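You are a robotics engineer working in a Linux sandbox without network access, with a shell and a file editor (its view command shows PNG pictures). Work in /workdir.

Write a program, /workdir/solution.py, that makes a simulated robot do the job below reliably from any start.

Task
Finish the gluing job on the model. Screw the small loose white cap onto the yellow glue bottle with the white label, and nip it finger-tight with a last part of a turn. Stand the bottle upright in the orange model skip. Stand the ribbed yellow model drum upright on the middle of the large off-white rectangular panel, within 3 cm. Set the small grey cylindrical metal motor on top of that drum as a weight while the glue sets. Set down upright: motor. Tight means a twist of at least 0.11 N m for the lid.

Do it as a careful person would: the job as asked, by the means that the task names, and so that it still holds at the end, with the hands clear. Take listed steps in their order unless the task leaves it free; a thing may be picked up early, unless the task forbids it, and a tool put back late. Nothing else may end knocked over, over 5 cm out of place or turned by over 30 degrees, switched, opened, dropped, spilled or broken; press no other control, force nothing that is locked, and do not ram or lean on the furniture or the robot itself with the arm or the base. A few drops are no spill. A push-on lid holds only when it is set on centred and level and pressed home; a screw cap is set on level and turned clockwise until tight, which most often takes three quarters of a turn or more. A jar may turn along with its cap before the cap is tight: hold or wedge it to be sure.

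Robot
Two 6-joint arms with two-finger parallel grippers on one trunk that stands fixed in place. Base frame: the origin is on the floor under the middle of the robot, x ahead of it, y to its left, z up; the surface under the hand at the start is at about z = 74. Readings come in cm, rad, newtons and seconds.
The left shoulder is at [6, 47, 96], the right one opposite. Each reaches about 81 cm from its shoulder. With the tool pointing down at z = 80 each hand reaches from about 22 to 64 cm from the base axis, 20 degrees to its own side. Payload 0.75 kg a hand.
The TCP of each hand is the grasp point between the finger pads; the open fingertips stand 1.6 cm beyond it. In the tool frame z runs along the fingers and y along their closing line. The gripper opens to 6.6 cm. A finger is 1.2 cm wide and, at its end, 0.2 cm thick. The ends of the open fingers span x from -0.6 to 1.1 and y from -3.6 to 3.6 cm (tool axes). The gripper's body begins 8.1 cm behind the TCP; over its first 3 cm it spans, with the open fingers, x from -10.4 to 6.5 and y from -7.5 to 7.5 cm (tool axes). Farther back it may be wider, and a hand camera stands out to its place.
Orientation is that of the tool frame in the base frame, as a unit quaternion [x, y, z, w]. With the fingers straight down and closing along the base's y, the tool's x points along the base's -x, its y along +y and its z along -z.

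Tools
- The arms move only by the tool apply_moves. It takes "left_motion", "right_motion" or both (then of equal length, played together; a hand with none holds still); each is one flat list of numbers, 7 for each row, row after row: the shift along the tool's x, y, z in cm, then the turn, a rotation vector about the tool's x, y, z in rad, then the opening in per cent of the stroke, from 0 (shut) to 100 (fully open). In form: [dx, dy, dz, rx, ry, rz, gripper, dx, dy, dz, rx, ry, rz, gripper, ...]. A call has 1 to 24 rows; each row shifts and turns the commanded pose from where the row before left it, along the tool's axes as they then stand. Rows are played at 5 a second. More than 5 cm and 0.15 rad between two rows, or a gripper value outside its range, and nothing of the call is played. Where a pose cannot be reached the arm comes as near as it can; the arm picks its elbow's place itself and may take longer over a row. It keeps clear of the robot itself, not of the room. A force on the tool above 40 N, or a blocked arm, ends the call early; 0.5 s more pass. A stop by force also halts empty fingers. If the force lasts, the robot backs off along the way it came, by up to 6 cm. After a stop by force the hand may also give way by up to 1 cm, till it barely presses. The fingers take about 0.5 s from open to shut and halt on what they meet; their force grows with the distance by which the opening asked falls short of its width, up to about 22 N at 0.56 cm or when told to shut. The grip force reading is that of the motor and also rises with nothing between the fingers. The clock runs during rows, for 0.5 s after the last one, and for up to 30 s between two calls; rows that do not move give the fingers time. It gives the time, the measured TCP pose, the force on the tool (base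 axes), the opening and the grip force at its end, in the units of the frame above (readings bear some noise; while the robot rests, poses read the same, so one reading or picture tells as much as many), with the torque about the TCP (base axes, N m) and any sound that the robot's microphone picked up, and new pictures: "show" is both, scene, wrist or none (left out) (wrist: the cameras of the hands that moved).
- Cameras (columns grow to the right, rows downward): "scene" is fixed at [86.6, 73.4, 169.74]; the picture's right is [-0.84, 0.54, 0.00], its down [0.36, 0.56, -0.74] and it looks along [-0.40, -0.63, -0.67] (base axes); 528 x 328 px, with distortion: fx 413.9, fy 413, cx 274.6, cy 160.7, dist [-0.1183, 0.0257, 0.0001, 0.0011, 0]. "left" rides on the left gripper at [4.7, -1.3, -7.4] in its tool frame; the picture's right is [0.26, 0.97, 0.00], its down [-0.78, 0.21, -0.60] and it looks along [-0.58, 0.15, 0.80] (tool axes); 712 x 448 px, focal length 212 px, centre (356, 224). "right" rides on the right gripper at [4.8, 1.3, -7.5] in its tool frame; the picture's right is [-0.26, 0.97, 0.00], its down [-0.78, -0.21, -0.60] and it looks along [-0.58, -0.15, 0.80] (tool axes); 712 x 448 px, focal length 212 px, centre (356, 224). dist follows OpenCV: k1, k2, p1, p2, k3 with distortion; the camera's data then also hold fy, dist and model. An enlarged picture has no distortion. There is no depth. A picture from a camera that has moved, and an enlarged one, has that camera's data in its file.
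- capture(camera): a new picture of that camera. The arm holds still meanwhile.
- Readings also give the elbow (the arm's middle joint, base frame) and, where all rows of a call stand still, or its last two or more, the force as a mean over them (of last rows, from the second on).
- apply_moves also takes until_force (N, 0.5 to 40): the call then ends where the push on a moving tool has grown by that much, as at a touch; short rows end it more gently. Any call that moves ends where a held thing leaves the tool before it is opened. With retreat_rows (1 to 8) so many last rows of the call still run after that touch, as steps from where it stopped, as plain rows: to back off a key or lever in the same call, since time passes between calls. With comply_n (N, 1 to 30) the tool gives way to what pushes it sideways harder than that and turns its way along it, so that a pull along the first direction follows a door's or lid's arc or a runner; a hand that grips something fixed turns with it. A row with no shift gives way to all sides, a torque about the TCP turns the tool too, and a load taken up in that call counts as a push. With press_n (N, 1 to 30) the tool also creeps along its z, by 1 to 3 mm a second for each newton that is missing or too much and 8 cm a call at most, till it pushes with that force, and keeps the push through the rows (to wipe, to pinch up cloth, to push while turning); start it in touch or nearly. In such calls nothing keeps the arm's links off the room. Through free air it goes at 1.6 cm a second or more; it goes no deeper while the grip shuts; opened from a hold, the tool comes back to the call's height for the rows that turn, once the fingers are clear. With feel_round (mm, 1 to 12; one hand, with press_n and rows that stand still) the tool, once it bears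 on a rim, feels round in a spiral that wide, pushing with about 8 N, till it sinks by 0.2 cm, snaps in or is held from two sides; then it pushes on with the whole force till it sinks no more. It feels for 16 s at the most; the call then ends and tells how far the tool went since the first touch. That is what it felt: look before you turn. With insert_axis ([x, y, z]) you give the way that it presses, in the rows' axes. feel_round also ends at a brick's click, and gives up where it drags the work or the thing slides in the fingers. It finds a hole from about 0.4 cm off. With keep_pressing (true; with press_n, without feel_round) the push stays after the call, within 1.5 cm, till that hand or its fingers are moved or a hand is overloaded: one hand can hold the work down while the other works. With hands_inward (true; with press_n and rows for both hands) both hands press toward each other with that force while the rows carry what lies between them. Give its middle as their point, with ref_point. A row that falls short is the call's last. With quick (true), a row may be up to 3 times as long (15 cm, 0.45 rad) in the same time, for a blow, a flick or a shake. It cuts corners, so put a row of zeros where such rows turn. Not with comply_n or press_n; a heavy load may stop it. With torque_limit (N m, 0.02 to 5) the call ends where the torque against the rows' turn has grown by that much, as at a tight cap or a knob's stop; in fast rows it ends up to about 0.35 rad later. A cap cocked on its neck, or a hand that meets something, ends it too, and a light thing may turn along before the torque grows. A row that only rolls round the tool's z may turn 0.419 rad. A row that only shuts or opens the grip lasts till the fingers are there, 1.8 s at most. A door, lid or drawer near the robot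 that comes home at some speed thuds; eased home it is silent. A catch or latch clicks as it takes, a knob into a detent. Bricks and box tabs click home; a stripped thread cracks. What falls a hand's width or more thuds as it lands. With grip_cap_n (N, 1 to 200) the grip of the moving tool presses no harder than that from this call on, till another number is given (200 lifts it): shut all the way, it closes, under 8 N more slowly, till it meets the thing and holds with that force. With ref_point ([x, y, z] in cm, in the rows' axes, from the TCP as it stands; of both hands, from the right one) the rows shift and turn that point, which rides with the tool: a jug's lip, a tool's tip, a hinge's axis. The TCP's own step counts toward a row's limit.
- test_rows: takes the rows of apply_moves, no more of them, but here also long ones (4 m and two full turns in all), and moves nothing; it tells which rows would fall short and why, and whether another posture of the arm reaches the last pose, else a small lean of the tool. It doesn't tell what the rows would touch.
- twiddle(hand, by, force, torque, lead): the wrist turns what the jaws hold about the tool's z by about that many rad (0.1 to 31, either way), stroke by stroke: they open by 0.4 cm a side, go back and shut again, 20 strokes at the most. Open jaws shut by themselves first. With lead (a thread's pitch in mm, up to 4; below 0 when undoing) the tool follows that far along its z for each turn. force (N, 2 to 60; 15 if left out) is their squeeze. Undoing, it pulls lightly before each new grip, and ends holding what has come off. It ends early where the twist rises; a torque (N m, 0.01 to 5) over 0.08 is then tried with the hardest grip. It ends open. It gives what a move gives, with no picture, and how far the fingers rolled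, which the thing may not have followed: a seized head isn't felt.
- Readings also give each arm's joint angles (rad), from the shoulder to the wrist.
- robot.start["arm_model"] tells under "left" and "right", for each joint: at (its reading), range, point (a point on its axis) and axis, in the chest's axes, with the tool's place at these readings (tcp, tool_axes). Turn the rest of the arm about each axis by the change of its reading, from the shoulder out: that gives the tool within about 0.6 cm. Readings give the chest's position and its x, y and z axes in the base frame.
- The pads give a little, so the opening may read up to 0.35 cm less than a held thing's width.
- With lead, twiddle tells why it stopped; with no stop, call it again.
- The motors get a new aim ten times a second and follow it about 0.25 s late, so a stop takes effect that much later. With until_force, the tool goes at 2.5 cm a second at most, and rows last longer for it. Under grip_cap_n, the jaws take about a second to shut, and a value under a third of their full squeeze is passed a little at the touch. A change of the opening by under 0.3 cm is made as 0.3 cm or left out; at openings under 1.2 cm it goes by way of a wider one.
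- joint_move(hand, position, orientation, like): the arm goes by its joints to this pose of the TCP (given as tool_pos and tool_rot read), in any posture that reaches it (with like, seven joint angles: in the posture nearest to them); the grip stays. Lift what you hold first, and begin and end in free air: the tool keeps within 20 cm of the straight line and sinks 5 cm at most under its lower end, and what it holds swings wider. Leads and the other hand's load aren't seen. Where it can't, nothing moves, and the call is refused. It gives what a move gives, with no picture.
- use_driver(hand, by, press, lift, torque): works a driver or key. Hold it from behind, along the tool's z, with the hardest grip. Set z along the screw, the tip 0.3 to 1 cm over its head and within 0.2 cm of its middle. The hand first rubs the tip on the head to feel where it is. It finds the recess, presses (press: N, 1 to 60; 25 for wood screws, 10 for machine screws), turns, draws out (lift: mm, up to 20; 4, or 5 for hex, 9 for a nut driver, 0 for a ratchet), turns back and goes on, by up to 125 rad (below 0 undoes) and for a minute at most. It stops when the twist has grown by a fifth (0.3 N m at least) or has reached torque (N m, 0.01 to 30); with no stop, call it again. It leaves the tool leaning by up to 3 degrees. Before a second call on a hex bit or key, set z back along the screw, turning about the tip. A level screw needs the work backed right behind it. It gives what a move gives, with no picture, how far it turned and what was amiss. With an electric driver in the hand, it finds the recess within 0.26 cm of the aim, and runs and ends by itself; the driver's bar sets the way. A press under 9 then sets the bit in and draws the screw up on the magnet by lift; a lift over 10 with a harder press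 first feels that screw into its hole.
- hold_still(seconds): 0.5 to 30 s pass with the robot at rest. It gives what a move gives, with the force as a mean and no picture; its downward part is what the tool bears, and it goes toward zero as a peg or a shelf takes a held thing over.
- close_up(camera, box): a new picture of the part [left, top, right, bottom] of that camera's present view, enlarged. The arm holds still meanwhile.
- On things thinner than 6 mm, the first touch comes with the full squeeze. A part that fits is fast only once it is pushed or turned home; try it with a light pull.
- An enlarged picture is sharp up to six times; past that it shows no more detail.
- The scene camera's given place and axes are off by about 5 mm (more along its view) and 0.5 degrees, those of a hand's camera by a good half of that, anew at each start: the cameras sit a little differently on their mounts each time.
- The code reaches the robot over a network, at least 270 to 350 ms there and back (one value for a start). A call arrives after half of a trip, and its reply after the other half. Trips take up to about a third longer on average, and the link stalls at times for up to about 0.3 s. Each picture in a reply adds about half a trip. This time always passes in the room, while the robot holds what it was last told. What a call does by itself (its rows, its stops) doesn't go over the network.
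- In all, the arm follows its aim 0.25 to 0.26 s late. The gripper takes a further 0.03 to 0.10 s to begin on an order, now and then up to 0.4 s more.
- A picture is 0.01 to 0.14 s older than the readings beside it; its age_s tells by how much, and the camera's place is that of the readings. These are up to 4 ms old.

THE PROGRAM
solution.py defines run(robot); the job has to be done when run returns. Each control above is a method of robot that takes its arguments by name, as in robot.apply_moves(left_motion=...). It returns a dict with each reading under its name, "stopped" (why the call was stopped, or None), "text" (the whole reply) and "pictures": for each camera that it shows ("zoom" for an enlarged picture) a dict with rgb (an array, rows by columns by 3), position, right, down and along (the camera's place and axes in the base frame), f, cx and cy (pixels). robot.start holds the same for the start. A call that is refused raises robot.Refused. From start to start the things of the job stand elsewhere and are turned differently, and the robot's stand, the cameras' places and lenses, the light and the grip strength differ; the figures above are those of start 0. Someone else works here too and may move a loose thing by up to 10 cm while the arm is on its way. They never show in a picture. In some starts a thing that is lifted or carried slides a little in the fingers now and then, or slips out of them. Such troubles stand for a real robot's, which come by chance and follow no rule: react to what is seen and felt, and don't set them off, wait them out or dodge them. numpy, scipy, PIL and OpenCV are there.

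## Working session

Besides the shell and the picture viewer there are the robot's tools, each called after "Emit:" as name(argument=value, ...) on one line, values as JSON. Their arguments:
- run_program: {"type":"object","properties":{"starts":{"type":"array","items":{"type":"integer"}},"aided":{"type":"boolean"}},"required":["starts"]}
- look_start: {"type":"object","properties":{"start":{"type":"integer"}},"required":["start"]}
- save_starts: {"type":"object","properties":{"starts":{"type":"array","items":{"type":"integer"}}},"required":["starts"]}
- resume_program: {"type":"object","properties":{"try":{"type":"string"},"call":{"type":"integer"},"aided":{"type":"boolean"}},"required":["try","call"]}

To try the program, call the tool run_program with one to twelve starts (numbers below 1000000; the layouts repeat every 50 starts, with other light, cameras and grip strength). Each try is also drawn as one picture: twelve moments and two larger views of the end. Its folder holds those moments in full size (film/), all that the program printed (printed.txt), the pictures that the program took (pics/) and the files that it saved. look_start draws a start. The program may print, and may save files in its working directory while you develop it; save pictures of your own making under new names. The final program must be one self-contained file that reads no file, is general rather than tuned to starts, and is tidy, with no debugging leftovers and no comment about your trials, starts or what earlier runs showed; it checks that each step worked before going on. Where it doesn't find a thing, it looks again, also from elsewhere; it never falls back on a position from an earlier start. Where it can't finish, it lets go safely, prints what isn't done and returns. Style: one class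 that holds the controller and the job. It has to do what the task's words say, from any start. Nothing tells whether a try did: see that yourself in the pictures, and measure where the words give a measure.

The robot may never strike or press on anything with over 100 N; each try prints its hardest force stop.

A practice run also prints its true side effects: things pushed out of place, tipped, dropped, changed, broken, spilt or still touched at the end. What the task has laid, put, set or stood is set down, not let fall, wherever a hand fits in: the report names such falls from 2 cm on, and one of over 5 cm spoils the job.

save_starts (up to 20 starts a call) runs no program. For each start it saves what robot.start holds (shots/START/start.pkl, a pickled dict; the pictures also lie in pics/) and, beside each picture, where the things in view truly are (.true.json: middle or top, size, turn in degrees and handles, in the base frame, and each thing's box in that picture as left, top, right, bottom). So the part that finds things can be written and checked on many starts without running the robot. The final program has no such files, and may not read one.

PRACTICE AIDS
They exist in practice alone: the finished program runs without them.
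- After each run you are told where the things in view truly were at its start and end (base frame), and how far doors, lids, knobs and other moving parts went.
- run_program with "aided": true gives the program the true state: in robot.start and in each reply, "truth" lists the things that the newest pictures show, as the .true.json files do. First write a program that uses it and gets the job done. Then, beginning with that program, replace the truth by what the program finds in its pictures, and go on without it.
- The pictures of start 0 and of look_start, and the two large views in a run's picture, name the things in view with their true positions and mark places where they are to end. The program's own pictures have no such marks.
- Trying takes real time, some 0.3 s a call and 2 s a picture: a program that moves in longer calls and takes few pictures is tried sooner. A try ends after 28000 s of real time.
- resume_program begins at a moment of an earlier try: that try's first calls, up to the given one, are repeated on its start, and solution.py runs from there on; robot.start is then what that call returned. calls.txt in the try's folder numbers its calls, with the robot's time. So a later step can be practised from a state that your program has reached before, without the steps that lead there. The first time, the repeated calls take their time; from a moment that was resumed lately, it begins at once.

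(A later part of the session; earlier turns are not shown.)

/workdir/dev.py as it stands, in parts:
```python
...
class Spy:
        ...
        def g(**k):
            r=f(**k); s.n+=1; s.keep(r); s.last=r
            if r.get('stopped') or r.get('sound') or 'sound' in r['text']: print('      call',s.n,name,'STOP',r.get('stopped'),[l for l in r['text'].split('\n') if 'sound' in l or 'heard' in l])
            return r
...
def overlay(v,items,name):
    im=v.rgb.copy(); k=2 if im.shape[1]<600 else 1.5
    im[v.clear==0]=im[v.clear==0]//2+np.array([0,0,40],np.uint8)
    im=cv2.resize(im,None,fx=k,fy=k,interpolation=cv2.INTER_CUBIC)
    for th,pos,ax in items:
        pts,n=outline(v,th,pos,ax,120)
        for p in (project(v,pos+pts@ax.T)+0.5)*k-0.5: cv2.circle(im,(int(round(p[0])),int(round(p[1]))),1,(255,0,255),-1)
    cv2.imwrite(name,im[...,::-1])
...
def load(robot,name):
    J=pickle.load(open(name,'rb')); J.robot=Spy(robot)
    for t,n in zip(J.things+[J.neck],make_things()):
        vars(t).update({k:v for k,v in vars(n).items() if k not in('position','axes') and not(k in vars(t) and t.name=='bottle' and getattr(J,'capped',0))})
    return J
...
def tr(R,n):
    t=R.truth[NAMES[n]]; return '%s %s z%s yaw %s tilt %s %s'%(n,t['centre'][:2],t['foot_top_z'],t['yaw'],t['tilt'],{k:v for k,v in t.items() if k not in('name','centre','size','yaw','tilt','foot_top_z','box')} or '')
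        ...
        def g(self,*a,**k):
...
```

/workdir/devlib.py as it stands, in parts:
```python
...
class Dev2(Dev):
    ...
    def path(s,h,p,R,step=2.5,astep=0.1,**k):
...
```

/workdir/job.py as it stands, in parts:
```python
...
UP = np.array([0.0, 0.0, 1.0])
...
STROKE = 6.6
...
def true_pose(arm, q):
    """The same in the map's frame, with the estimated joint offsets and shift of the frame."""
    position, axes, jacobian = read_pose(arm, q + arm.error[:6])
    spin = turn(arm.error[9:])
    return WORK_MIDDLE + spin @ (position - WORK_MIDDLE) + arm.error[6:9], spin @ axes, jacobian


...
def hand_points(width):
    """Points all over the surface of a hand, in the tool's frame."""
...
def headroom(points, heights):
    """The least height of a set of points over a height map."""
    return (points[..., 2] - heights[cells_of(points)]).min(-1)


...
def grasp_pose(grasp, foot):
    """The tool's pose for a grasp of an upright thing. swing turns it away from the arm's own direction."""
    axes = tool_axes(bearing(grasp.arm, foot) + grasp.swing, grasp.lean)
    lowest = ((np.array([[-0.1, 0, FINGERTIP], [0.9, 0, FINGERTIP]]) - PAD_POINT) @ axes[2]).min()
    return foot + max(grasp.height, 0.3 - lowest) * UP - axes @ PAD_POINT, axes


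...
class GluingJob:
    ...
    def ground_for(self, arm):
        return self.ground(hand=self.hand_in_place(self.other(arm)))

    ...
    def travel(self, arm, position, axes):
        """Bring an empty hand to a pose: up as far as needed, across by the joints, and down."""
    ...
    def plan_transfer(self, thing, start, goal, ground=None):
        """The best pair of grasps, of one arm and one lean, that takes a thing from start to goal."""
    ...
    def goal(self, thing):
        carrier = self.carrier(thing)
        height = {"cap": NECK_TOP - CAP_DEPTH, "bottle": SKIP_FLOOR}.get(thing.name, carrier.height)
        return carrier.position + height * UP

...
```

View /workdir/v/a.png

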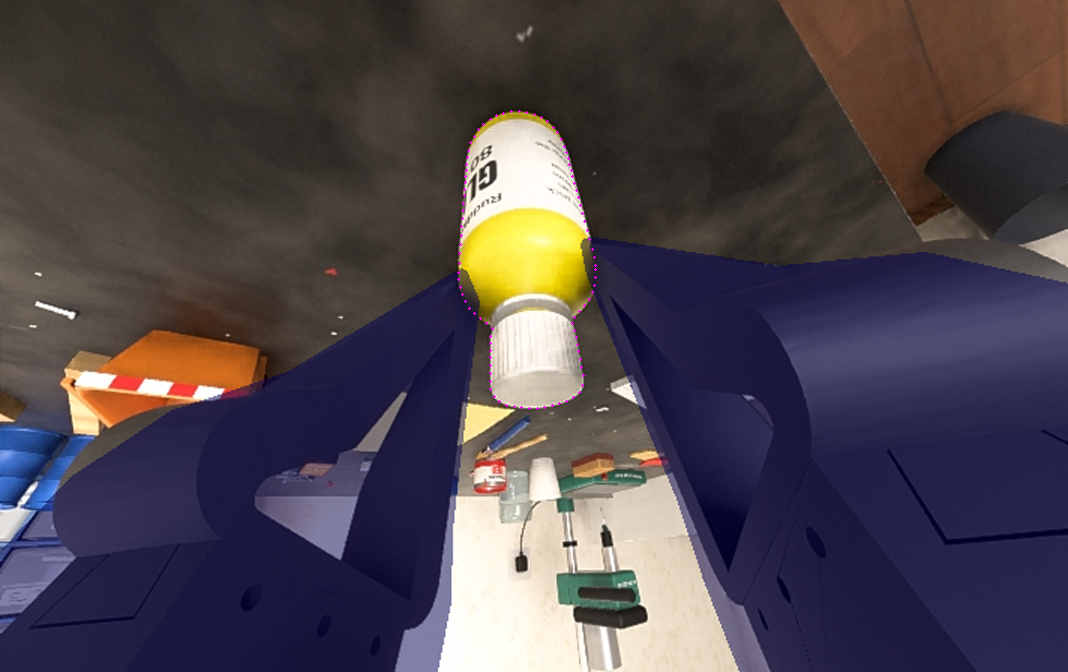

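Emit:
run_program(starts=[34,35,36,37,38,39,50,51,52,53,54,55], aided=true)

```text
start 34: the program ran to its end; ended at 632 s after 311 calls; force stops 0; side effects: none; picture: runs/037_start34/film.png
truly, at the start (base frame, cm): glue bottle middle [51.7, -5.1, 78.9], turned -166.0 degrees; model skip middle [63.0, -14.5, 76.3], turned 0.0 degrees; yellow model drum middle [37.1, -20.7, 77.1], turned -166.0 degrees; spare floor panel middle [41.8, 20.1, 74.4], turned 79.0 degrees; drive motor middle [41.2, 1.7, 76.8], turned -23.0 degrees; lid middle [54.0, 7.0, 74.8], turned -90.0 degrees; spare wheel middle [62.0, -39.5, 75.1], turned -90.0 degrees; model timber middle [68.5, -28.8, 74.7], turned -85.0 degrees; model timber middle [70.0, -31.0, 74.7], turned -86.0 degrees; model timber middle [71.0, -22.5, 74.7], turned -104.0 degrees; green battery middle [63.0, -50.0, 75.0], turned -86.0 degrees
truly, at the end (base frame, cm): glue bottle middle [63.4, -14.4, 79.3], turned -178.0 degrees; model skip middle [63.0, -14.5, 76.3], turned 0.0 degrees; yellow model drum middle [41.9, 19.9, 77.9], turned -114.0 degrees; spare floor panel middle [41.8, 20.1, 74.4], turned 79.0 degrees; drive motor middle [41.9, 19.9, 83.9], turned -9.0 degrees; near cab door middle [32.5, -69.5, 89.9], turned to 0.0 degrees (shut 0.0, open 80.0); far cab door middle [49.9, -69.5, 89.9], turned to 0.0 degrees (shut 0.0, open 80.0); stray screw middle [56.4, 39.3, 74.2], turned -111.0 degrees; truck front wheels middle [41.2, -71.5, 78.3], turned to -0.0 degrees (shut 0.0, open 360.0); model truck middle [41.2, -90.7, 88.5], turned -90.0 degrees; stray screw middle [59.1, -33.1, 74.2], turned 20.0 degrees
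truly, parts that move: near cab door turns from 0 (shut) to 80 (open) degrees: 0 at the start, 0 to 0 on the way, 0 at the end; far cab door turns from 0 (shut) to 80 (open) degrees: 0 at the start, 0 to 0 on the way, 0 at the end; truck front wheels turns from 0 (shut) to 360 (open) degrees: -0 at the start, -0 to -0 on the way, -0 at the end
motor l l0 c0.3 [41.  2.]>[52. 30.] | bottle r l20 c1.0 [51. -5.]>[40.  4.] | cap l l20 c1.2 [54.  7.]>[52. 16.] | set_cap_on@134 | tighten@162 cap-272 bottle0 T0.37 | bottle r l28 c1.5 [40.  4.]>[ 63. -15.] | drum r l10 c0.5 [ 37. -21.]>[36.  4.] | !! pick_up @201: the drum has been moved | take_stock@222 | drum r l10 c0.5 [ 37. -28.]>[36.  4.] | drum l l0 c0.0 [36.  4.]>[41. 20.] | motor l l0 c0.0 [52. 30.]>[42. 20.] | take_stock@311
open: []

start 35: the program ran to its end; ended at 583 s after 299 calls; force stops 0; side effects: none; picture: runs/037_start35/film.png
truly, at the start (base frame, cm): glue bottle middle [40.6, -7.8, 78.9], turned -14.0 degrees; model skip middle [63.0, -19.5, 76.3], turned 0.0 degrees; yellow model drum middle [52.1, -14.1, 77.1], turned -33.0 degrees; spare floor panel middle [37.3, 13.3, 74.4], turned -169.0 degrees; drive motor middle [34.5, -4.3, 76.8], turned -10.0 degrees; lid middle [54.0, 2.0, 74.8], turned -90.0 degrees
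truly, at the end (base frame, cm): glue bottle middle [62.7, -19.3, 79.3], turned -11.0 degrees; model skip middle [63.0, -19.5, 76.3], turned 0.0 degrees; yellow model drum middle [37.3, 13.2, 77.9], turned -12.0 degrees; spare floor panel middle [37.3, 13.3, 74.4], turned -169.0 degrees; drive motor middle [37.5, 13.2, 83.9], turned -3.0 degrees; near cab door middle [32.5, -74.5, 89.9], turned to 0.0 degrees (shut 0.0, open 80.0); stray screw middle [59.1, -38.1, 74.2], turned 20.0 degrees; far cab door middle [49.9, -74.5, 89.9], turned to 0.0 degrees (shut 0.0, open 80.0)
truly, parts that move: near cab door turns from 0 (shut) to 80 (open) degrees: 0 at the start, 0 to 0 on the way, 0 at the end; far cab door turns from 0 (shut) to 80 (open) degrees: 0 at the start, 0 to 0 on the way, 0 at the end
bottle r l0 c0.5 [40. -8.]>[40. -2.] | !! carry @35: the bottle has slid in the fingers | take_stock@70 | cap r l35 c2.4 [54.  2.]>[ 36. -14.] | set_cap_on@135 | tighten@165 cap-287 bottle1 T0.28 | bottle r l20 c1.1 [40. -2.]>[ 62. -20.] | drum r l35 c2.1 [ 52. -14.]>[37. 13.] | motor l l10 c0.5 [34. -5.]>[37. 13.] | !! pick_up @233: the motor has been moved | take_stock@255 | motor l l28 c1.8 [ 37. -12.]>[37. 13.] | take_stock@299
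open: []

start 36: the program ran to its end; ended at 407 s after 211 calls; force stops 0; side effects: none; picture: runs/037_start36/film.png
truly, at the start (base frame, cm): glue bottle middle [43.0, -11.4, 78.9], turned 48.0 degrees; model skip middle [53.0, -19.5, 76.3], turned 0.0 degrees; yellow model drum middle [27.3, -2.6, 77.1], turned 173.0 degrees; spare floor panel middle [33.9, 15.4, 74.4], turned 111.0 degrees; drive motor middle [23.8, -9.8, 76.8], turned -145.0 degrees; lid middle [44.0, 2.0, 74.8], turned -90.0 degrees; stray screw middle [48.0, 15.5, 74.2], turned -35.0 degrees; stray screw middle [48.2, -25.7, 74.2], turned -106.0 degrees; stray screw middle [49.1, -38.1, 74.2], turned 20.0 degrees; spare wheel middle [52.0, -44.5, 75.1], turned -90.0 degrees; model timber middle [58.5, -33.8, 74.7], turned -85.0 degrees; model timber middle [61.0, -27.5, 74.7], turned -104.0 degrees; model timber middle [60.0, -36.0, 74.7], turned -86.0 degrees; paint brush middle [61.4, 9.1, 74.5], turned 5.0 degrees; cup of nuts middle [65.5, -18.5, 77.0], turned -90.0 degrees; paint stirrer middle [64.1, 13.4, 74.4], turned -10.0 degrees
truly, at the end (base frame, cm): glue bottle middle [53.0, -19.2, 79.3], turned 33.0 degrees; model skip middle [53.0, -19.5, 76.3], turned 0.0 degrees; yellow model drum middle [34.0, 15.2, 77.9], turned -170.0 degrees; spare floor panel middle [33.9, 15.4, 74.4], turned 111.0 degrees; drive motor middle [34.1, 15.3, 83.9], turned -62.0 degrees; stray screw middle [46.4, 34.3, 74.2], turned -111.0 degrees; spare wheel middle [52.0, -44.5, 75.1], turned -90.0 degrees; stray screw middle [48.2, -25.7, 74.2], turned -106.0 degrees; loading ramp middle [52.0, 47.7, 74.6], turned -90.0 degrees; lid middle [53.0, -19.2,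 83.7], turned -106.0 degrees; far cab door middle [39.9, -74.5, 89.9], turned to 0.0 degrees (shut 0.0, open 80.0); green battery middle [53.0, -55.0, 75.0], turned -86.0 degrees; stray screw middle [48.0, 15.5, 74.2], turned -35.0 degrees; model timber middle [58.5, -33.8, 74.7], turned -85.0 degrees; truck front wheels middle [31.2, -76.5, 78.3], turned to -0.0 degrees (shut 0.0, open 360.0); model timber middle [60.0, -36.0, 74.7], turned -86.0 degrees
truly, parts that move: far cab door turns from 0 (shut) to 80 (open) degrees: 0 at the start, 0 to 0 on the way, 0 at the end; near cab door turns from 0 (shut) to 80 (open) degrees: 0 at the start, 0 to 0 on the way, 0 at the end; truck front wheels turns from 0 (shut) to 360 (open) degrees: -0 at the start, -0 to -0 on the way, -0 at the end
cap r l20 c1.1 [44.  2.]>[ 42. -24.] | set_cap_on@82 | tighten@107 cap-270 bottle-1 T0.42 | bottle r l0 c0.0 [ 43. -12.]>[ 53. -20.] | drum l l0 c0.0 [27. -3.]>[34. 15.] | motor l l28 c2.1 [ 24. -10.]>[34. 15.] | take_stock@211
open: []

start 37: the program ran to its end; ended at 260 s after 110 calls; force stops 0; side effects: none; picture: runs/037_start37/film.png
truly, at the start (base frame, cm): glue bottle middle [36.5, -3.3, 78.9], turned 101.0 degrees; model skip middle [53.0, -14.5, 76.3], turned 0.0 degrees; yellow model drum middle [34.3, -22.1, 77.1], turned -85.0 degrees; spare floor panel middle [29.9, 17.9, 74.4], turned 64.0 degrees; drive motor middle [42.6, 11.9, 76.8], turned -43.0 degrees; lid middle [44.0, 7.0, 74.8], turned -90.0 degrees; model timber middle [58.5, -28.8, 74.7], turned -85.0 degrees; model timber middle [61.0, -22.5, 74.7], turned -104.0 degrees; spare wheel middle [52.0, -39.5, 75.1], turned -90.0 degrees; model timber middle [60.0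, -31.0, 74.7], turned -86.0 degrees; cup of nuts middle [65.5, -13.5, 77.0], turned -90.0 degrees; stray screw middle [48.0, 20.5, 74.2], turned -35.0 degrees; yellow duster middle [62.3, 0.6, 74.0], its own corners [[52.3, 11.0, 74.1], [51.7, -8.8, 74.1], [71.6, -9.4, 74.2], [72.2, 10.3, 74.1]], 100% lying open; model pallet middle [62.5, -40.5, 74.5], turned -99.0 degrees
truly, at the end (base frame, cm): glue bottle middle [36.5, -3.3, 78.9], turned 101.0 degrees; model skip middle [53.0, -14.5, 76.3], turned 0.0 degrees; yellow model drum middle [34.3, -22.1, 77.1], turned -85.0 degrees; spare floor panel middle [29.9, 17.9, 74.4], turned 64.0 degrees; drive motor middle [42.6, 11.9, 76.8], turned -43.0 degrees; near cab door middle [22.5, -69.5, 89.9], turned to 0.0 degrees (shut 0.0, open 80.0); stray screw middle [46.4, 39.3, 74.2], turned -111.0 degrees; far cab door middle [39.9, -69.5, 89.9], turned to 0.0 degrees (shut 0.0, open 80.0); spare wheel middle [52.0, -39.5, 75.1], turned -90.0 degrees; truck front wheels middle [31.2, -71.5, 78.3], turned to -0.0 degrees (shut 0.0, open 360.0); model truck middle [31.2, -90.7, 88.5], turned -90.0 degrees; green battery middle [53.0, -50.0, 75.0], turned -86.0 degrees; loading ramp middle [52.0, 52.7, 74.6], turned -90.0 degrees; stray screw middle [48.0, 20.5, 74.2], turned -35.0 degrees; model timber middle [58.5, -28.8, 74.7], turned -85.0 degrees; model timber middle [60.0, -31.0, 74.7], turned -86.0 degrees
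truly, parts that move: near cab door turns from 0 (shut) to 80 (open) degrees: 0 at the start, 0 to 0 on the way, 0 at the end; far cab door turns from 0 (shut) to 80 (open) degrees: 0 at the start, 0 to 0 on the way, 0 at the end; truck front wheels turns from 0 (shut) to 360 (open) degrees: -0 at the start, -0 to -0 on the way, -0 at the end
cap l l20 c2.8 [44.  7.]>[ 28. -12.] | !! pick_up @27: the cap is not where it was | take_stock@49 | cap l l20 c2.8 [44.  7.]>[ 28. -12.] | !! pick_up @54: the cap is not where it was | take_stock@76 | cap l l20 c2.8 [44.  7.]>[ 28. -12.] | !! pick_up @81: the cap is not where it was | take_stock@103 | cap l l20 c2.8 [44.  7.]>[ 28. -12.] | !! pick_up @108: the cap is not where it was
open: ['screw the cap on', 'stand the bottle on the skip', 'stand the drum on the panel', 'stand the motor on the drum']

start 38: the program ran to its end; ended at 480 s after 249 calls; force stops 0; side effects: none; picture: runs/037_start38/film.png
truly, at the start (base frame, cm): glue bottle middle [47.9, -9.3, 78.9], turned -125.0 degrees; model skip middle [58.0, -19.5, 76.3], turned 0.0 degrees; yellow model drum middle [36.1, -3.1, 77.1], turned 0.0 degrees; spare floor panel middle [32.9, 20.6, 74.4], turned -163.0 degrees; drive motor middle [32.6, -11.1, 76.8], turned -34.0 degrees; lid middle [49.0, 2.0, 74.8], turned -90.0 degrees; model timber middle [66.0, -27.5, 74.7], turned -104.0 degrees; model timber middle [63.5, -33.8, 74.7], turned -85.0 degrees; cup of nuts middle [70.5, -18.5, 77.0], turned -90.0 degrees; yellow duster middle [67.3, -4.4, 74.0], its own corners [[57.3, 6.0, 74.1], [56.7, -13.8, 74.1], [76.6, -14.4, 74.2], [77.2, 5.3, 74.1]], 100% lying open; spare wheel middle [57.0, -44.5, 75.1], turned -90.0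 degrees; model timber middle [65.0, -36.0, 74.7], turned -86.0 degrees
truly, at the end (base frame, cm): glue bottle middle [57.9, -19.5, 79.3], turned -137.0 degrees; model skip middle [58.0, -19.5, 76.3], turned 0.0 degrees; yellow model drum middle [33.0, 20.3, 77.9], turned 15.0 degrees; spare floor panel middle [32.9, 20.6, 74.4], turned -163.0 degrees; drive motor middle [33.1, 20.2, 83.9], turned -12.0 degrees; near cab door middle [27.5, -74.5, 89.9], turned to 0.0 degrees (shut 0.0, open 80.0); stray screw middle [51.4, 34.3, 74.2], turned -111.0 degrees; far cab door middle [44.9, -74.5, 89.9], turned to 0.0 degrees (shut 0.0, open 80.0); spare wheel middle [57.0, -44.5, 75.1], turned -90.0 degrees; stray screw middle [53.2, -25.7, 74.2], turned -106.0 degrees; loading ramp middle [57.0, 47.7, 74.6], turned -90.0 degrees; lid middle [57.9, -19.5, 83.8], turned -141.0 degrees; truck front wheels middle [36.2, -76.5, 78.3], turned to -0.0 degrees (shut 0.0, open 360.0); model truck middle [36.2, -95.7, 88.5], turned -90.0 degrees
truly, parts that move: near cab door turns from 0 (shut) to 80 (open) degrees: 0 at the start, 0 to 0 on the way, 0 at the end; far cab door turns from 0 (shut) to 80 (open) degrees: 0 at the start, 0 to 0 on the way, 0 at the end; truck front wheels turns from 0 (shut) to 360 (open) degrees: -0 at the start, -0 to -0 on the way, -0 at the end
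bottle r l0 c0.5 [48. -9.]>[32.  4.] | cap r l28 c2.0 [49.  3.]>[ 44. -14.] | set_cap_on@105 | tighten@132 cap-265 bottle0 T0.28 | bottle r l10 c0.7 [32.  4.]>[ 58. -19.] | drum l l10 c0.5 [36. -2.]>[33. 21.] | motor l l20 c1.3 [ 33. -10.]>[33. 21.] | take_stock@249
open: []

start 39: the program ran to its end; ended at 514 s after 253 calls; force stops 0; side effects: none; picture: runs/037_start39/film.png
truly, at the start (base frame, cm): glue bottle middle [41.5, -6.7, 78.9], turned -96.0 degrees; model skip middle [58.0, -19.5, 76.3], turned 0.0 degrees; yellow model drum middle [44.3, -25.3, 77.1], turned 36.0 degrees; spare floor panel middle [39.7, 16.5, 74.4], turned -45.0 degrees; drive motor middle [27.7, -10.4, 76.8], turned 167.0 degrees; spare wheel middle [57.0, -44.5, 75.1], turned -90.0 degrees; model timber middle [63.5, -33.8, 74.7], turned -85.0 degrees; model timber middle [65.0, -36.0, 74.7], turned -86.0 degrees; lid middle [49.0, 2.0, 74.8], turned -90.0 degrees; model timber middle [66.0, -27.5, 74.7], turned -104.0 degrees; green battery middle [58.0, -55.0, 75.0], turned -86.0 degrees; model pallet middle [67.5, -45.5, 74.5], turned -99.0 degrees; cup of nuts middle [70.5, -18.5, 77.0], turned -90.0 degrees; stray screw middle [53.0, 15.5, 74.2], turned -35.0 degrees; blue model drum middle [79.5, -35.0, 77.1], turned -90.0 degrees; far cab door middle [44.9, -74.5, 89.9], turned to 0.0 degrees (shut 0.0, open 80.0)
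truly, at the end (base frame, cm): glue bottle middle [58.0, -19.3, 79.3], turned -120.0 degrees; model skip middle [58.0, -19.5, 76.3], turned 0.0 degrees; yellow model drum middle [39.9, 16.3, 77.9], turned 102.0 degrees; spare floor panel middle [39.7, 16.5, 74.4], turned -45.0 degrees; drive motor middle [39.9, 16.2, 83.9], turned -150.0 degrees; near cab door middle [27.5, -74.5, 89.9], turned to 0.0 degrees (shut 0.0, open 80.0); stray screw middle [53.2, -25.7, 74.2], turned -106.0 degrees; spare wheel middle [57.0, -44.5, 75.1], turned -90.0 degrees; far cab door middle [44.9, -74.5, 89.9], turned to 0.0 degrees (shut 0.0, open 80.0); loading ramp middle [57.0, 47.7, 74.6], turned -90.0 degrees; lid middle [58.0, -19.3, 83.7], turned -98.0 degrees; truck front wheels middle [36.2, -76.5, 78.3], turned to -0.0 degrees (shut 0.0, open 360.0); green battery middle [58.0, -55.0, 75.0], turned -86.0 degrees; model truck middle [36.2, -95.7, 88.5], turned -90.0 degrees
truly, parts that move: far cab door turns from 0 (shut) to 80 (open) degrees: 0 at the start, 0 to 0 on the way, 0 at the end; near cab door turns from 0 (shut) to 80 (open) degrees: 0 at the start, 0 to 0 on the way, 0 at the end; truck front wheels turns from 0 (shut) to 360 (open) degrees: -0 at the start, -0 to -0 on the way, -0 at the end
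cap r l28 c4.6 [48.  2.]>[ 34. -16.] | set_cap_on@77 | tighten@108 cap-285 bottle-3 T0.33 | bottle r l10 c0.5 [41. -7.]>[ 57. -20.] | drum r l0 c0.0 [ 43. -26.]>[32. -2.] | drum l l0 c0.0 [32. -2.]>[39. 17.] | !! pick_up @164: the drum has been moved | take_stock@185 | drum l l20 c1.6 [34. -8.]>[39. 17.] | motor l l10 c1.7 [ 27. -11.]>[39. 16.] | take_stock@253
open: []

start 50: the program ran to its end; ended at 737 s after 355 calls; force stops 0; side effects: drum tipped; picture: runs/037_start50/film.png
truly, at the start (base frame, cm): glue bottle middle [37.6, -4.4, 78.9], turned -98.0 degrees; model skip middle [58.0, -19.5, 76.3], turned 0.0 degrees; yellow model drum middle [49.9, -6.7, 77.1], turned -100.0 degrees; spare floor panel middle [42.2, 15.5, 74.4], turned -7.0 degrees; drive motor middle [31.9, 3.3, 76.8], turned -26.0 degrees; lid middle [49.0, 2.0, 74.8], turned -90.0 degrees
truly, at the end (base frame, cm): glue bottle middle [58.1, -19.3, 79.3], turned -123.0 degrees; model skip middle [58.0, -19.5, 76.3], turned 0.0 degrees; yellow model drum middle [42.6, 13.5, 76.9], turned 152.0 degrees; spare floor panel middle [42.2, 15.5, 74.4], turned -7.0 degrees; drive motor middle [42.3, 5.5, 76.8], turned -16.0 degrees; near cab door middle [27.5, -74.5, 89.9], turned to 0.0 degrees (shut 0.0, open 80.0); far cab door middle [44.9, -74.5, 89.9], turned to 0.0 degrees (shut 0.0, open 80.0); spare wheel middle [57.0, -44.5, 75.1], turned -90.0 degrees; stray screw middle [53.2, -25.7, 74.2], turned -106.0 degrees; loading ramp middle [57.0, 47.7, 74.6], turned -90.0 degrees; lid middle [58.1, -19.3, 83.7], turned 100.0 degrees; truck front wheels middle [36.2, -76.5, 78.3], turned to -0.0 degrees (shut 0.0, open 360.0); green battery middle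 [58.0, -55.0, 75.0], turned -86.0 degrees; model truck middle [36.2, -95.7, 88.5], turned -90.0 degrees
truly, parts that move: near cab door turns from 0 (shut) to 80 (open) degrees: 0 at the start, 0 to 0 on the way, 0 at the end; far cab door turns from 0 (shut) to 80 (open) degrees: 0 at the start, 0 to 0 on the way, 0 at the end; truck front wheels turns from 0 (shut) to 360 (open) degrees: -0 at the start, -0 to -0 on the way, -0 at the end
bottle r l0 c0.0 [37. -4.]>[30. -2.] | cap l l20 c1.0 [49.  2.]>[42.  6.] | set_cap_on@102 | tighten@132 cap-286 bottle0 T0.31 | bottle r l10 c0.5 [30. -2.]>[ 58. -19.] | drum l l42 c2.5 [50. -6.]>[42. 16.] | motor l l0 c0.0 [32.  4.]>[42. 16.] | !! carry @208: the drum is not where it was | !! take_stock @253: not found: drum | !! take_stock @287: not found: drum | !! take_stock @321: not found: drum | !! take_stock @355: not found: drum
open: ['stand the motor on the drum']

start 51: the program ran to its end; ended at 481 s after 233 calls; force stops 0; side effects: none; picture: runs/037_start51/film.png
truly, at the start (base frame, cm): glue bottle middle [40.7, -6.3, 78.9], turned -88.0 degrees; model skip middle [58.0, -19.5, 76.3], turned 0.0 degrees; yellow model drum middle [29.2, -15.1, 77.1], turned 136.0 degrees; spare floor panel middle [39.3, 16.4, 74.4], turned -36.0 degrees; drive motor middle [47.0, -7.2, 76.8], turned -50.0 degrees; lid middle [49.0, 2.0, 74.8], turned -90.0 degrees
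truly, at the end (base frame, cm): glue bottle middle [58.1, -19.4, 79.3], turned -96.0 degrees; model skip middle [58.0, -19.5, 76.3], turned 0.0 degrees; yellow model drum middle [40.1, 15.5, 77.9], turned 177.0 degrees; spare floor panel middle [39.3, 16.4, 74.4], turned -36.0 degrees; drive motor middle [40.1, 15.5, 83.9], turned -40.0 degrees; near cab door middle [27.5, -74.5, 89.9], turned to 0.0 degrees (shut 0.0, open 80.0); stray screw middle [51.4, 34.3, 74.2], turned -111.0 degrees; stray screw middle [53.2, -25.7, 74.2], turned -106.0 degrees; spare wheel middle [57.0, -44.5, 75.1], turned -90.0 degrees; far cab door middle [44.9, -74.5, 89.9], turned to 0.0 degrees (shut 0.0, open 80.0); lid middle [58.1, -19.4, 83.7], turned -53.0 degrees; loading ramp middle [57.0, 47.7, 74.6], turned -90.0 degrees; truck front wheels middle [36.2, -76.5, 78.3], turned to -0.0 degrees (shut 0.0, open 360.0); green battery middle [58.0, -55.0, 75.0], turned -86.0 degrees
truly, parts that move: near cab door turns from 0 (shut) to 80 (open) degrees: 0 at the start, 0 to 0 on the way, 0 at the end; far cab door turns from 0 (shut) to 80 (open) degrees: 0 at the start, 0 to 0 on the way, 0 at the end; truck front wheels turns from 0 (shut) to 360 (open) degrees: -0 at the start, -0 to -0 on the way, -0 at the end
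bottle r l0 c0.1 [40. -7.]>[ 38. -10.] | cap r l28 c4.0 [49.  1.]>[ 46. -18.] | set_cap_on@96 | tighten@121 cap-267 bottle-1 T0.40 | bottle r l10 c0.6 [ 38. -10.]>[ 57. -20.] | drum l l28 c2.4 [ 29. -16.]>[39. 16.] | motor l l35 c2.4 [47. -8.]>[39. 15.] | take_stock@233
open: []

start 52: the program ran to its end; ended at 470 s after 236 calls; force stops 0; side effects: none; picture: runs/037_start52/film.png
truly, at the start (base frame, cm): glue bottle middle [42.5, -12.6, 78.9], turned 86.0 degrees; model skip middle [53.0, -19.5, 76.3], turned 0.0 degrees; yellow model drum middle [26.7, -9.9, 77.1], turned -1.0 degrees; spare floor panel middle [29.2, 17.5, 74.4], turned -56.0 degrees; drive motor middle [25.5, 0.5, 76.8], turned -162.0 degrees; lid middle [44.0, 2.0, 74.8], turned -90.0 degrees; stray screw middle [48.0, 15.5, 74.2], turned -35.0 degrees; model timber middle [61.0, -27.5, 74.7], turned -104.0 degrees; model timber middle [58.5, -33.8, 74.7], turned -85.0 degrees; cup of nuts middle [65.5, -18.5, 77.0], turned -90.0 degrees; paint brush middle [61.4, 9.1, 74.5], turned 5.0 degrees; model timber middle [60.0, -36.0, 74.7], turned -86.0 degrees; spare wheel middle [52.0, -44.5, 75.1], turned -90.0 degrees; yellow duster middle [62.3, -4.4, 74.0], its own corners [[52.3, 6.0, 74.1], [51.7, -13.8, 74.1], [71.6, -14.4, 74.2], [72.2, 5.3, 74.1]], 100% lying open; paint stirrer middle [64.1, 13.4, 74.4], turned -10.0 degrees
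truly, at the end (base frame, cm): glue bottle middle [52.9, -19.3, 79.3], turned 67.0 degrees; model skip middle [53.0, -19.5, 76.3], turned 0.0 degrees; yellow model drum middle [29.2, 17.4, 77.9], turned 31.0 degrees; spare floor panel middle [29.2, 17.5, 74.4], turned -56.0 degrees; drive motor middle [29.4, 17.3, 83.9], turned -153.0 degrees; stray screw middle [46.4, 34.3, 74.2], turned -111.0 degrees; near cab door middle [22.5, -74.5, 89.9], turned to 0.0 degrees (shut 0.0, open 80.0); spare wheel middle [52.0, -44.5, 75.1], turned -90.0 degrees; stray screw middle [48.2, -25.7, 74.2], turned -106.0 degrees; lid middle [52.9, -19.3, 83.7], turned -96.0 degrees; loading ramp middle [52.0, 47.7, 74.6], turned -90.0 degrees; far cab door middle [39.9, -74.5, 89.9], turned to 0.0 degrees (shut 0.0, open 80.0); green battery middle [53.0, -55.0, 75.0], turned -86.0 degrees; model timber middle [58.5, -33.8, 74.7], turned -85.0 degrees; stray screw middle [48.0, 15.5, 74.2], turned -35.0 degrees; truck front wheels middle [31.2, -76.5, 78.3], turned to -0.0 degrees (shut 0.0, open 360.0)
truly, parts that move: near cab door turns from 0 (shut) to 80 (open) degrees: 0 at the start, 0 to 0 on the way, 0 at the end; far cab door turns from 0 (shut) to 80 (open) degrees: 0 at the start, 0 to 0 on the way, 0 at the end; truck front wheels turns from 0 (shut) to 360 (open) degrees: -0 at the start, -0 to -0 on the way, -0 at the end
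cap r l20 c1.2 [43.  2.]>[ 40. -24.] | set_cap_on@83 | tighten@110 cap-269 bottle-5 T0.30 | bottle r l0 c0.0 [ 42. -13.]>[ 52. -20.] | drum l l10 c0.9 [ 26. -10.]>[29. 18.] | motor l l0 c0.4 [25.  0.]>[29. 18.] | !! pick_up @173: the motor is not where it was | take_stock@194 | motor l l0 c0.0 [35. -0.]>[29. 18.] | take_stock@236
open: []

start 53: the program ran to its end; ended at 450 s after 229 calls; force stops 0; side effects: none; picture: runs/037_start53/film.png
truly, at the start (base frame, cm): glue bottle middle [39.7, -16.7, 78.9], turned -26.0 degrees; model skip middle [50.1, -16.8, 76.3], turned 12.0 degrees; yellow model drum middle [45.5, -28.3, 77.1], turned 31.0 degrees; spare floor panel middle [45.3, 24.5, 74.4], turned -180.0 degrees; drive motor middle [35.9, 10.4, 76.8], turned -97.0 degrees; lid middle [49.0, 2.0, 74.8], turned -90.0 degrees; stray screw middle [54.1, -38.1, 74.2], turned 20.0 degrees; model timber middle [63.5, -33.8, 74.7], turned -85.0 degrees; spare wheel middle [57.0, -44.5, 75.1], turned -90.0 degrees; paint brush middle [66.4, 9.1, 74.5], turned 5.0 degrees; model timber middle [66.0, -27.5, 74.7], turned -104.0 degrees; model timber middle [65.0, -36.0, 74.7], turned -86.0 degrees; yellow duster middle [67.3, -4.4, 74.0], its own corners [[57.3, 6.0, 74.1], [56.7, -13.8, 74.1], [76.6, -14.4, 74.2], [77.2, 5.3, 74.1]], 100% lying open; cup of nuts middle [70.5, -18.5, 77.0], turned -90.0 degrees; paint stirrer middle [69.1, 13.4, 74.4], turned -10.0 degrees
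truly, at the end (base frame, cm): glue bottle middle [49.9, -16.8, 79.3], turned -34.0 degrees; model skip middle [50.1, -16.8, 76.3], turned 12.0 degrees; yellow model drum middle [45.4, 24.5, 77.9], turned 94.0 degrees; spare floor panel middle [45.3, 24.5, 74.4], turned -180.0 degrees; drive motor middle [45.4, 24.5, 83.9], turned -76.0 degrees; near cab door middle [27.5, -74.5, 89.9], turned to 0.0 degrees (shut 0.0, open 80.0); stray screw middle [51.4, 34.3, 74.2], turned -111.0 degrees; lid middle [49.9, -16.8, 83.7], turned -84.0 degrees; far cab door middle [44.9, -74.5, 89.9], turned to 0.0 degrees (shut 0.0, open 80.0); spare wheel middle [57.0, -44.5, 75.1], turned -90.0 degrees; loading ramp middle [57.0, 47.7, 74.6], turned -90.0 degrees; truck front wheels middle [36.2, -76.5, 78.3], turned to -0.0 degrees (shut 0.0, open 360.0); green battery middle [58.0, -55.0, 75.0], turned -86.0 degrees; model truck middle [36.2, -95.7, 88.5], turned -90.0 degrees
truly, parts that move: near cab door turns from 0 (shut) to 80 (open) degrees: 0 at the start, 0 to 0 on the way, 0 at the end; far cab door turns from 0 (shut) to 80 (open) degrees: 0 at the start, 0 to 0 on the way, 0 at the end; truck front wheels turns from 0 (shut) to 360 (open) degrees: -0 at the start, -0 to -0 on the way, -0 at the end
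cap r l28 c1.9 [48.  2.]>[ 36. -28.] | set_cap_on@83 | tighten@109 cap-270 bottle0 T0.25 | bottle r l0 c0.0 [ 39. -17.]>[ 49. -17.] | drum r l0 c0.0 [ 45. -28.]>[34.  0.] | drum l l0 c0.0 [34.  0.]>[45. 24.] | motor l l0 c0.0 [35. 10.]>[45. 24.] | take_stock@229
open: []

start 54: the simulator could not run this start; take another

start 55: the simulator could not run this start; take another
```

```bash
cd /workdir && grep -A70 '== deliver drum' runs/037_start50/log.txt | grep -v '^saved\|^  File\|^    [a-z]*[.(:] \|~~' | cut -c1-190 | head -64; python3 - <<'EOF'
from dev import *
L=pickle.load(open('runs/037_start37/last027.pkl','rb'))
for a,f in L: print(a[1].name,a[2],f.position,f.score)
a,f=[x for x in L if x[0][1].name=='cap'][0]; overlay(a[0][0],[(a[1],f.position,f.axes)],'v/a.png')
EOF
```

```text
== deliver drum call 170 t 347.4
== transfer drum   panel call 170 t 347.4
   drum l l42 c2.5 [50. -6.]>[42. 16.]
== pick_up drum  call 171 t 352.5
  look 32 call 173 left [49.31 -5.72 81.63] shift [ 0.17 -0.14 -0.14] 0.3deg
    seen drum [49.62 -6.23 74.  ] d [-0.01  0.05] true [49.9, -6.7, 77.1]
  look 33 call 176 left [49.32 -5.81 79.81] shift [-0.04  0.01  0.02] 0.1deg
    seen drum [49.62 -6.26 74.  ] d [ 0.01 -0.03] true [49.9, -6.7, 77.1]
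      truth 179 yellow model drum [50.0, -6.6, 77.2] > [50.0, -6.6, 78.8] tilt 1
  look 34 call 180 left [49.49 -5.84 80.66] shift [-0.02 -0.    0.  ] 0.0deg
    load drum [ 3.07 -0.02  3.91] d [-0.08 -0.02 -0.06] tilt [-0.2  -0.34] z 75.70 true [75.6, 82.0] 1 score 0.87 w 4.07 all [0.92, 0.87]
== carry   panel call 180 t 368.4
      truth 181 yellow model drum [50.0, -6.6, 78.8] > [46.3, 4.4, 79.0] tilt 0
  look 35 call 182 left [45.75  5.27 80.85] shift [ 0.08  0.18 -0.  ] 0.1deg
    load drum [ 3.07 -0.02  3.93] d [ 0.   -0.    0.02] tilt [-0.2  -0.23] z 75.88 true [75.8, 82.1] 0 score 0.91 w 4.07 all [0.93, 0.91]
      truth 183 yellow model drum [46.3, 4.4, 79.0] > [42.0, 15.0, 80.8] tilt 0
  look 36 call 184 left [41.52 16.04 82.67] shift [-0.1  -0.05 -0.02] 0.4deg
    load drum [ 3.05 -0.01  3.96] d [-0.03  0.01  0.04] tilt [-1.02 -0.43] z 77.69 true [77.6, 83.9] 0 score 0.97 w 4.07 all [0.97, 0.97]
    seen panel [42.04 16.18 74.  ] d [0.15 0.1 ] true [42.2, 15.5, 74.4]
== set_down   call 184 t 376.5
      truth 186 yellow model drum [42.3, 15.7, 80.8] > [42.4, 15.7, 78.4] tilt 1
  look 37 call 187 left [41.91 16.55 80.26] shift [0.13 0.05 0.  ] 0.2deg
    load drum [ 3.07 -0.03  3.89] d [ 0.03 -0.02 -0.07] tilt [0.79 0.69] z 75.30 true [75.2, 81.6] 1 score 0.85 w 4.07 all [0.86, 0.85]
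  look 38 call 193 left [41.87 16.37 85.69] shift [0.08 0.11 0.09] 0.1deg
    seen drum [42.27 15.93 74.8 ] d [ 0.15 -0.22] true [42.4, 15.4, 77.9]
== deliver motor call 193 t 390.5
== transfer motor   drum call 193 t 390.5
   motor l l0 c0.0 [32.  4.]>[42. 16.]
== pick_up motor  call 193 t 390.5
      truth 196 yellow model drum [42.4, 15.4, 77.9] > [42.6, 13.5, 76.9] tilt 90
  look 39 call 197 left [30.88  4.09 82.5 ] shift [-0.45 -0.17 -0.01] 0.4deg
    seen motor [31.57  3.87 74.  ] d [ 0.02 -0.01] true [31.9, 3.3, 76.8]
  look 40 call 200 left [31.6   3.81 78.98] shift [ 0.02  0.02 -0.04] 0.2deg
    seen motor [31.61  3.81 74.  ] d [ 0.04 -0.06] true [31.9, 3.3, 76.8]
      truth 203 drive motor [31.9, 3.1, 76.8] > [31.8, 3.4, 78.4] tilt 1
  look 41 call 204 left [31.64  3.64 80.11] shift [0.02 0.01 0.05] 0.2deg
    load motor [0.41 0.   4.48] d [0. 0. 0.] tilt [0.5  0.29] z 75.63 true [75.6, 81.3] 1 score 0.25 w 3.61 all [0.73, 0.74, 0.74, 0.57, 0.34, 0.25]
== carry   drum call 204 t 410.5
      truth 205 drive motor [31.8, 3.4, 78.4] > [38.8, 11.4, 86.1] tilt 1
  look 42 call 206 left [38.89 11.79 87.77] shift [ 0.11  0.07 -0.01] 0.2deg
    load motor [ 0.41 -0.01  4.34] d [-0.01 -0.01 -0.13] tilt [-0.08  0.9 ] z 83.43 true [83.3, 88.9] 1 score 0.85 w 3.61 all [0.82, 0.85]
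      truth 207 drive motor [38.9, 11.4, 86.1] > [42.5, 15.2, 86.5] tilt 0
  look 43 call 208 left [42.57 15.65 88.11] shift [ 0.01  0.07 -0.04] 0.1deg
    load motor [ 0.41 -0.01  4.33] d [-0.   -0.   -0.02] tilt [-0.34  0.04] z 83.78 true [83.7, 89.3] 0 score 0.86 w 3.61 all [0.85, 0.86]
!! carry @208: the drum is not where it was
Traceback (most recent call last):
job.Setback: the drum is not where it was
Setback: the drum is not where it was
== take_stock  call 208 t 419.1
== put_aside left call 209 t 422.4
== carry   call 209 t 422.4
      truth 210 drive motor [42.6, 15.2, 86.5] > [42.1, 5.4, 78.3] tilt 1
  look 44 call 211 left [42.09  5.69 79.93] shift [-0.04 -0.13 -0.03] 0.1deg
    load motor [ 0.41 -0.01  4.33] d [0. 0. 0.] tilt [0.36 0.09] z 75.60 true [75.5, 81.1] 1 score 0.37 w 3.61 all [0.73, 0.73, 0.7, 0.57, 0.4, 0.37]
== set_down   call 211 t 425.4
      truth 212 drive motor [42.1, 5.4, 78.3] > [42.2, 5.4, 77.3] tilt 0
  look 45 call 213 left [42.21  5.64 78.92] shift [-0.01  0.04 -0.04] 0.1deg
    load motor [ 0.41 -0.01  4.33] d [0. 0. 0.] tilt [-0.16  0.05] z 74.59 true [74.5, 80.1] 0 score 0.34 w 3.61 all [0.71, 0.71, 0.69, 0.56, 0.4, 0.34]
panel [29.67 18.1  74.  ] [29.67 18.1  74.  ] nan
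skip [ 52.47 -14.45  74.  ] [ 52.49 -14.52  74.  ] 0.8255991936830955
drum [ 33.89 -22.01  74.  ] [ 33.89 -22.01  74.  ] nan
bottle [36.17 -3.16 74.  ] [36.17 -3.16 74.  ] nan
motor [42.39 12.06 74.  ] [42.4  12.06 74.  ] nan
cap [43.75  7.11 74.  ] [43.77  7.08 74.  ] nan
```

View /workdir/v/a.png

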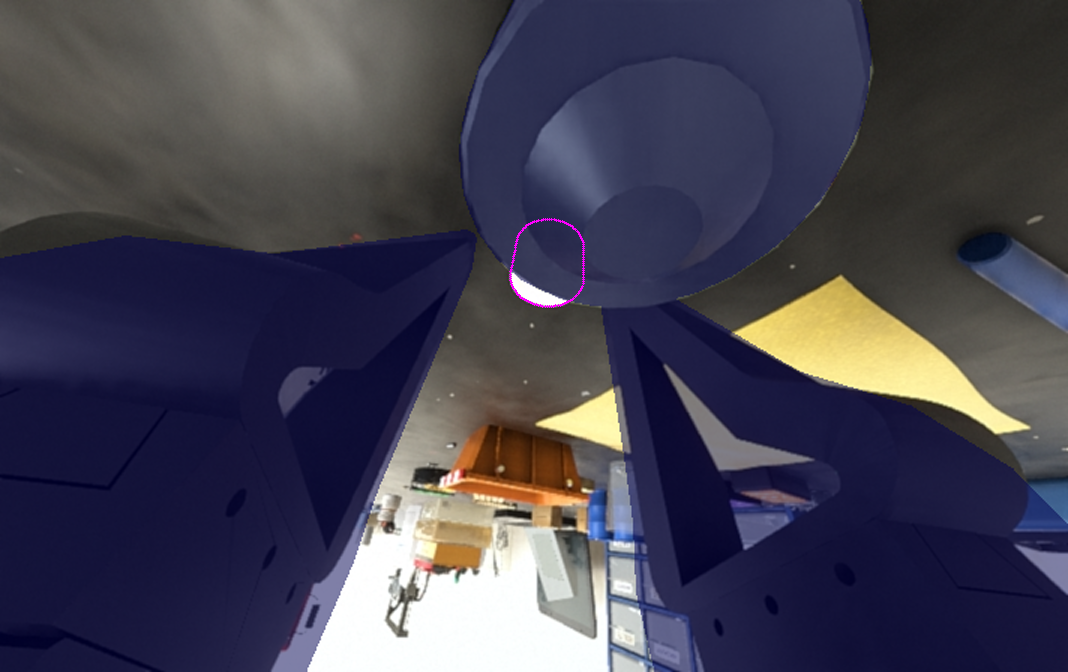

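```bash
cd /workdir && sed -n 193,198p runs/037_start50/calls.txt; cat > solution.py <<'EOF'
import sys; sys.path.insert(0,'/workdir')
from dev import *
def run(robot):
    J=load(robot,'/workdir/runs/037_start50/J193.pkl'); R=J.robot; arm=J.left
    H=J.ground_for(arm)
    def rep(q,tag):
        p,a,_=true_pose(arm,q); print(tag,p,'z',a[:,2],'q',q,'room',[round(float(headroom(p+hand_points(STROKE)@a.T,h)),1) for h in H])
    f0=J.follow
    def follow(arm,path,touch=False):
        rep(arm.q,'from')
        for q in path: rep(q,'   ')
        f0(arm,path,touch); rep(arm.q,'got '); print(tr(R,'drum'))
    J.follow=follow
    plan=J.plan_transfer(J.motor,J.motor.position,J.goal(J.motor)); g=plan.take
    position, axes = grasp_pose(g, J.motor.position); arm.opening=g.width
    J.travel(arm,position+(J.motor.height-g.height+3.5)*UP,axes)
EOF
```

```text
193 391.0 s capture
194 393.4 s apply_moves
195 394.9 s joint_move
196 398.3 s apply_moves
197 398.8 s capture
198 401.5 s apply_moves
```

Emit:
resume_program(try="037_start50", call=193, aided=true)

```text
start 50: the program ran to its end; ended at 397 s after 3 calls; force stops 0; side effects: drum tipped; picture: runs/038_start50/film.png
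truly, at the start (base frame, cm): glue bottle middle [37.6, -4.4, 78.9], turned -98.0 degrees; model skip middle [58.0, -19.5, 76.3], turned 0.0 degrees; yellow model drum middle [49.9, -6.7, 77.1], turned -100.0 degrees; spare floor panel middle [42.2, 15.5, 74.4], turned -7.0 degrees; drive motor middle [31.9, 3.3, 76.8], turned -26.0 degrees; lid middle [49.0, 2.0, 74.8], turned -90.0 degrees
truly, at the end (base frame, cm): glue bottle middle [58.1, -19.3, 79.3], turned -123.0 degrees; model skip middle [58.0, -19.5, 76.3], turned 0.0 degrees; yellow model drum middle [35.0, 15.8, 76.9], turned 159.0 degrees; spare floor panel middle [42.2, 15.5, 74.4], turned -7.0 degrees; drive motor middle [31.9, 3.3, 76.8], turned -26.0 degrees; stray screw middle [53.0, 15.5, 74.2], turned -35.0 degrees; lid middle [58.1, -19.3, 83.7], turned 100.0 degrees; near cab door middle [27.5, -74.5, 89.9], turned to 0.0 degrees (shut 0.0, open 80.0); paint brush middle [66.4, 9.1, 74.5], turned 5.0 degrees; yellow duster middle [67.3, -4.4, 74.0], its own corners [[57.3, 6.0, 74.1], [56.7, -13.8, 74.1], [76.6, -14.4, 74.2], [77.2, 5.3, 74.1]], 100% lying open; paint stirrer middle [69.1, 13.4, 74.4], turned -10.0 degrees; far cab door middle [44.9, -74.5, 89.9], turned to 0.0 degrees (shut 0.0, open 80.0); spare wheel middle [57.0, -44.5, 75.1], turned -90.0 degrees; truck front wheels middle [36.2, -76.5, 78.3], turned to -0.0 degrees (shut 0.0, open 360.0); model truck middle [36.2, -95.7, 88.5], turned -90.0 degrees; green battery middle [58.0, -55.0, 75.0], turned -86.0 degrees
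truly, parts that move: near cab door turns from 0 (shut) to 80 (open) degrees: 0 at the start, 0 to 0 on the way, 0 at the end; far cab door turns from 0 (shut) to 80 (open) degrees: 0 at the start, 0 to 0 on the way, 0 at the end; truck front wheels turns from 0 (shut) to 360 (open) degrees: -0 at the start, -0 to -0 on the way, -0 at the end
from [41.87 16.37 85.69] z [ 0.52 -0.44 -0.73] q [ 0.69  0.29  2.14  0.   -0.04  0.01] room [9.1, 2.8, 2.8]
    [41.87 16.37 85.69] z [ 0.52 -0.44 -0.73] q [ 0.69  0.29  2.14  0.   -0.04  0.01] room [9.1, 2.8, 2.8]
got  [41.87 16.35 85.82] z [ 0.52 -0.44 -0.73] q [ 0.69  0.28  2.14 -0.02 -0.04  0.03] room [9.2, 2.9, 2.9]
drum [42.4, 15.4] z[74.8, 81.1] yaw -91.0 tilt 0 
from [40.56 12.97 83.8 ] z [ 0.38 -0.36 -0.85] q [ 0.77  0.38  1.96  0.04  0.25 -0.03] room [1.0, 1.0, 1.0]
    [40.38 12.53 83.69] z [ 0.36 -0.35 -0.86] q [ 0.77  0.39  1.93  0.04  0.28 -0.03] room [0.9, 0.9, 0.9]
    [39.98 11.67 83.51] z [ 0.33 -0.33 -0.88] q [ 0.79  0.41  1.89  0.04  0.35 -0.03] room [0.7, 0.7, 0.7]
    [39.28 10.43 83.29] z [ 0.29 -0.3  -0.91] q [ 0.82  0.44  1.82  0.05  0.45 -0.03] room [1.8, 0.5, 0.5]
    [38.46  9.25 83.15] z [ 0.24 -0.26 -0.93] q [ 0.85  0.47  1.75  0.05  0.55 -0.04] room [3.0, 1.7, 0.3]
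    [37.54  8.13 83.09] z [ 0.2  -0.23 -0.95] q [ 0.88  0.5   1.68  0.06  0.65 -0.04] room [5.5, 3.7, 2.3]
    [36.53  7.09 83.1 ] z [ 0.16 -0.19 -0.97] q [ 0.91  0.53  1.61  0.06  0.75 -0.04] room [2.4, 1.7, 1.7]
    [35.42  6.13 83.18] z [ 0.12 -0.14 -0.98] q [ 0.93  0.56  1.54  0.07  0.85 -0.05] room [1.9, 1.9, 1.9]
    [34.22  5.25 83.35] z [ 0.08 -0.1  -0.99] q [ 0.96  0.59  1.47  0.07  0.95 -0.05] room [2.1, 2.1, 2.1]
    [32.96  4.45 83.59] z [ 0.04 -0.05 -1.  ] q [ 0.99  0.62  1.4   0.08  1.05 -0.05] room [3.0, 2.4, 2.4]
    [32.08  3.97 83.79] z [ 0.01 -0.02 -1.  ] q [ 1.01  0.64  1.35  0.08  1.12 -0.05] room [8.2, 3.3, 2.6]
    [31.62  3.75 83.9 ] z [ 0.  0. -1.] q [ 1.02  0.65  1.33  0.08  1.15 -0.06] room [8.3, 8.3, 2.7]
      truth 3 yellow model drum [42.4, 15.4, 77.9] > [35.1, 15.8, 76.9] tilt 90
got  [31.29  4.27 82.55] z [-0.01  0.02 -1.  ] q [ 1.02  0.67  1.35  0.08  1.14 -0.06] room [7.0, 7.0, 1.4]
drum [35.1, 15.8] z[74.1, 79.8] yaw 159.0 tilt 90
```

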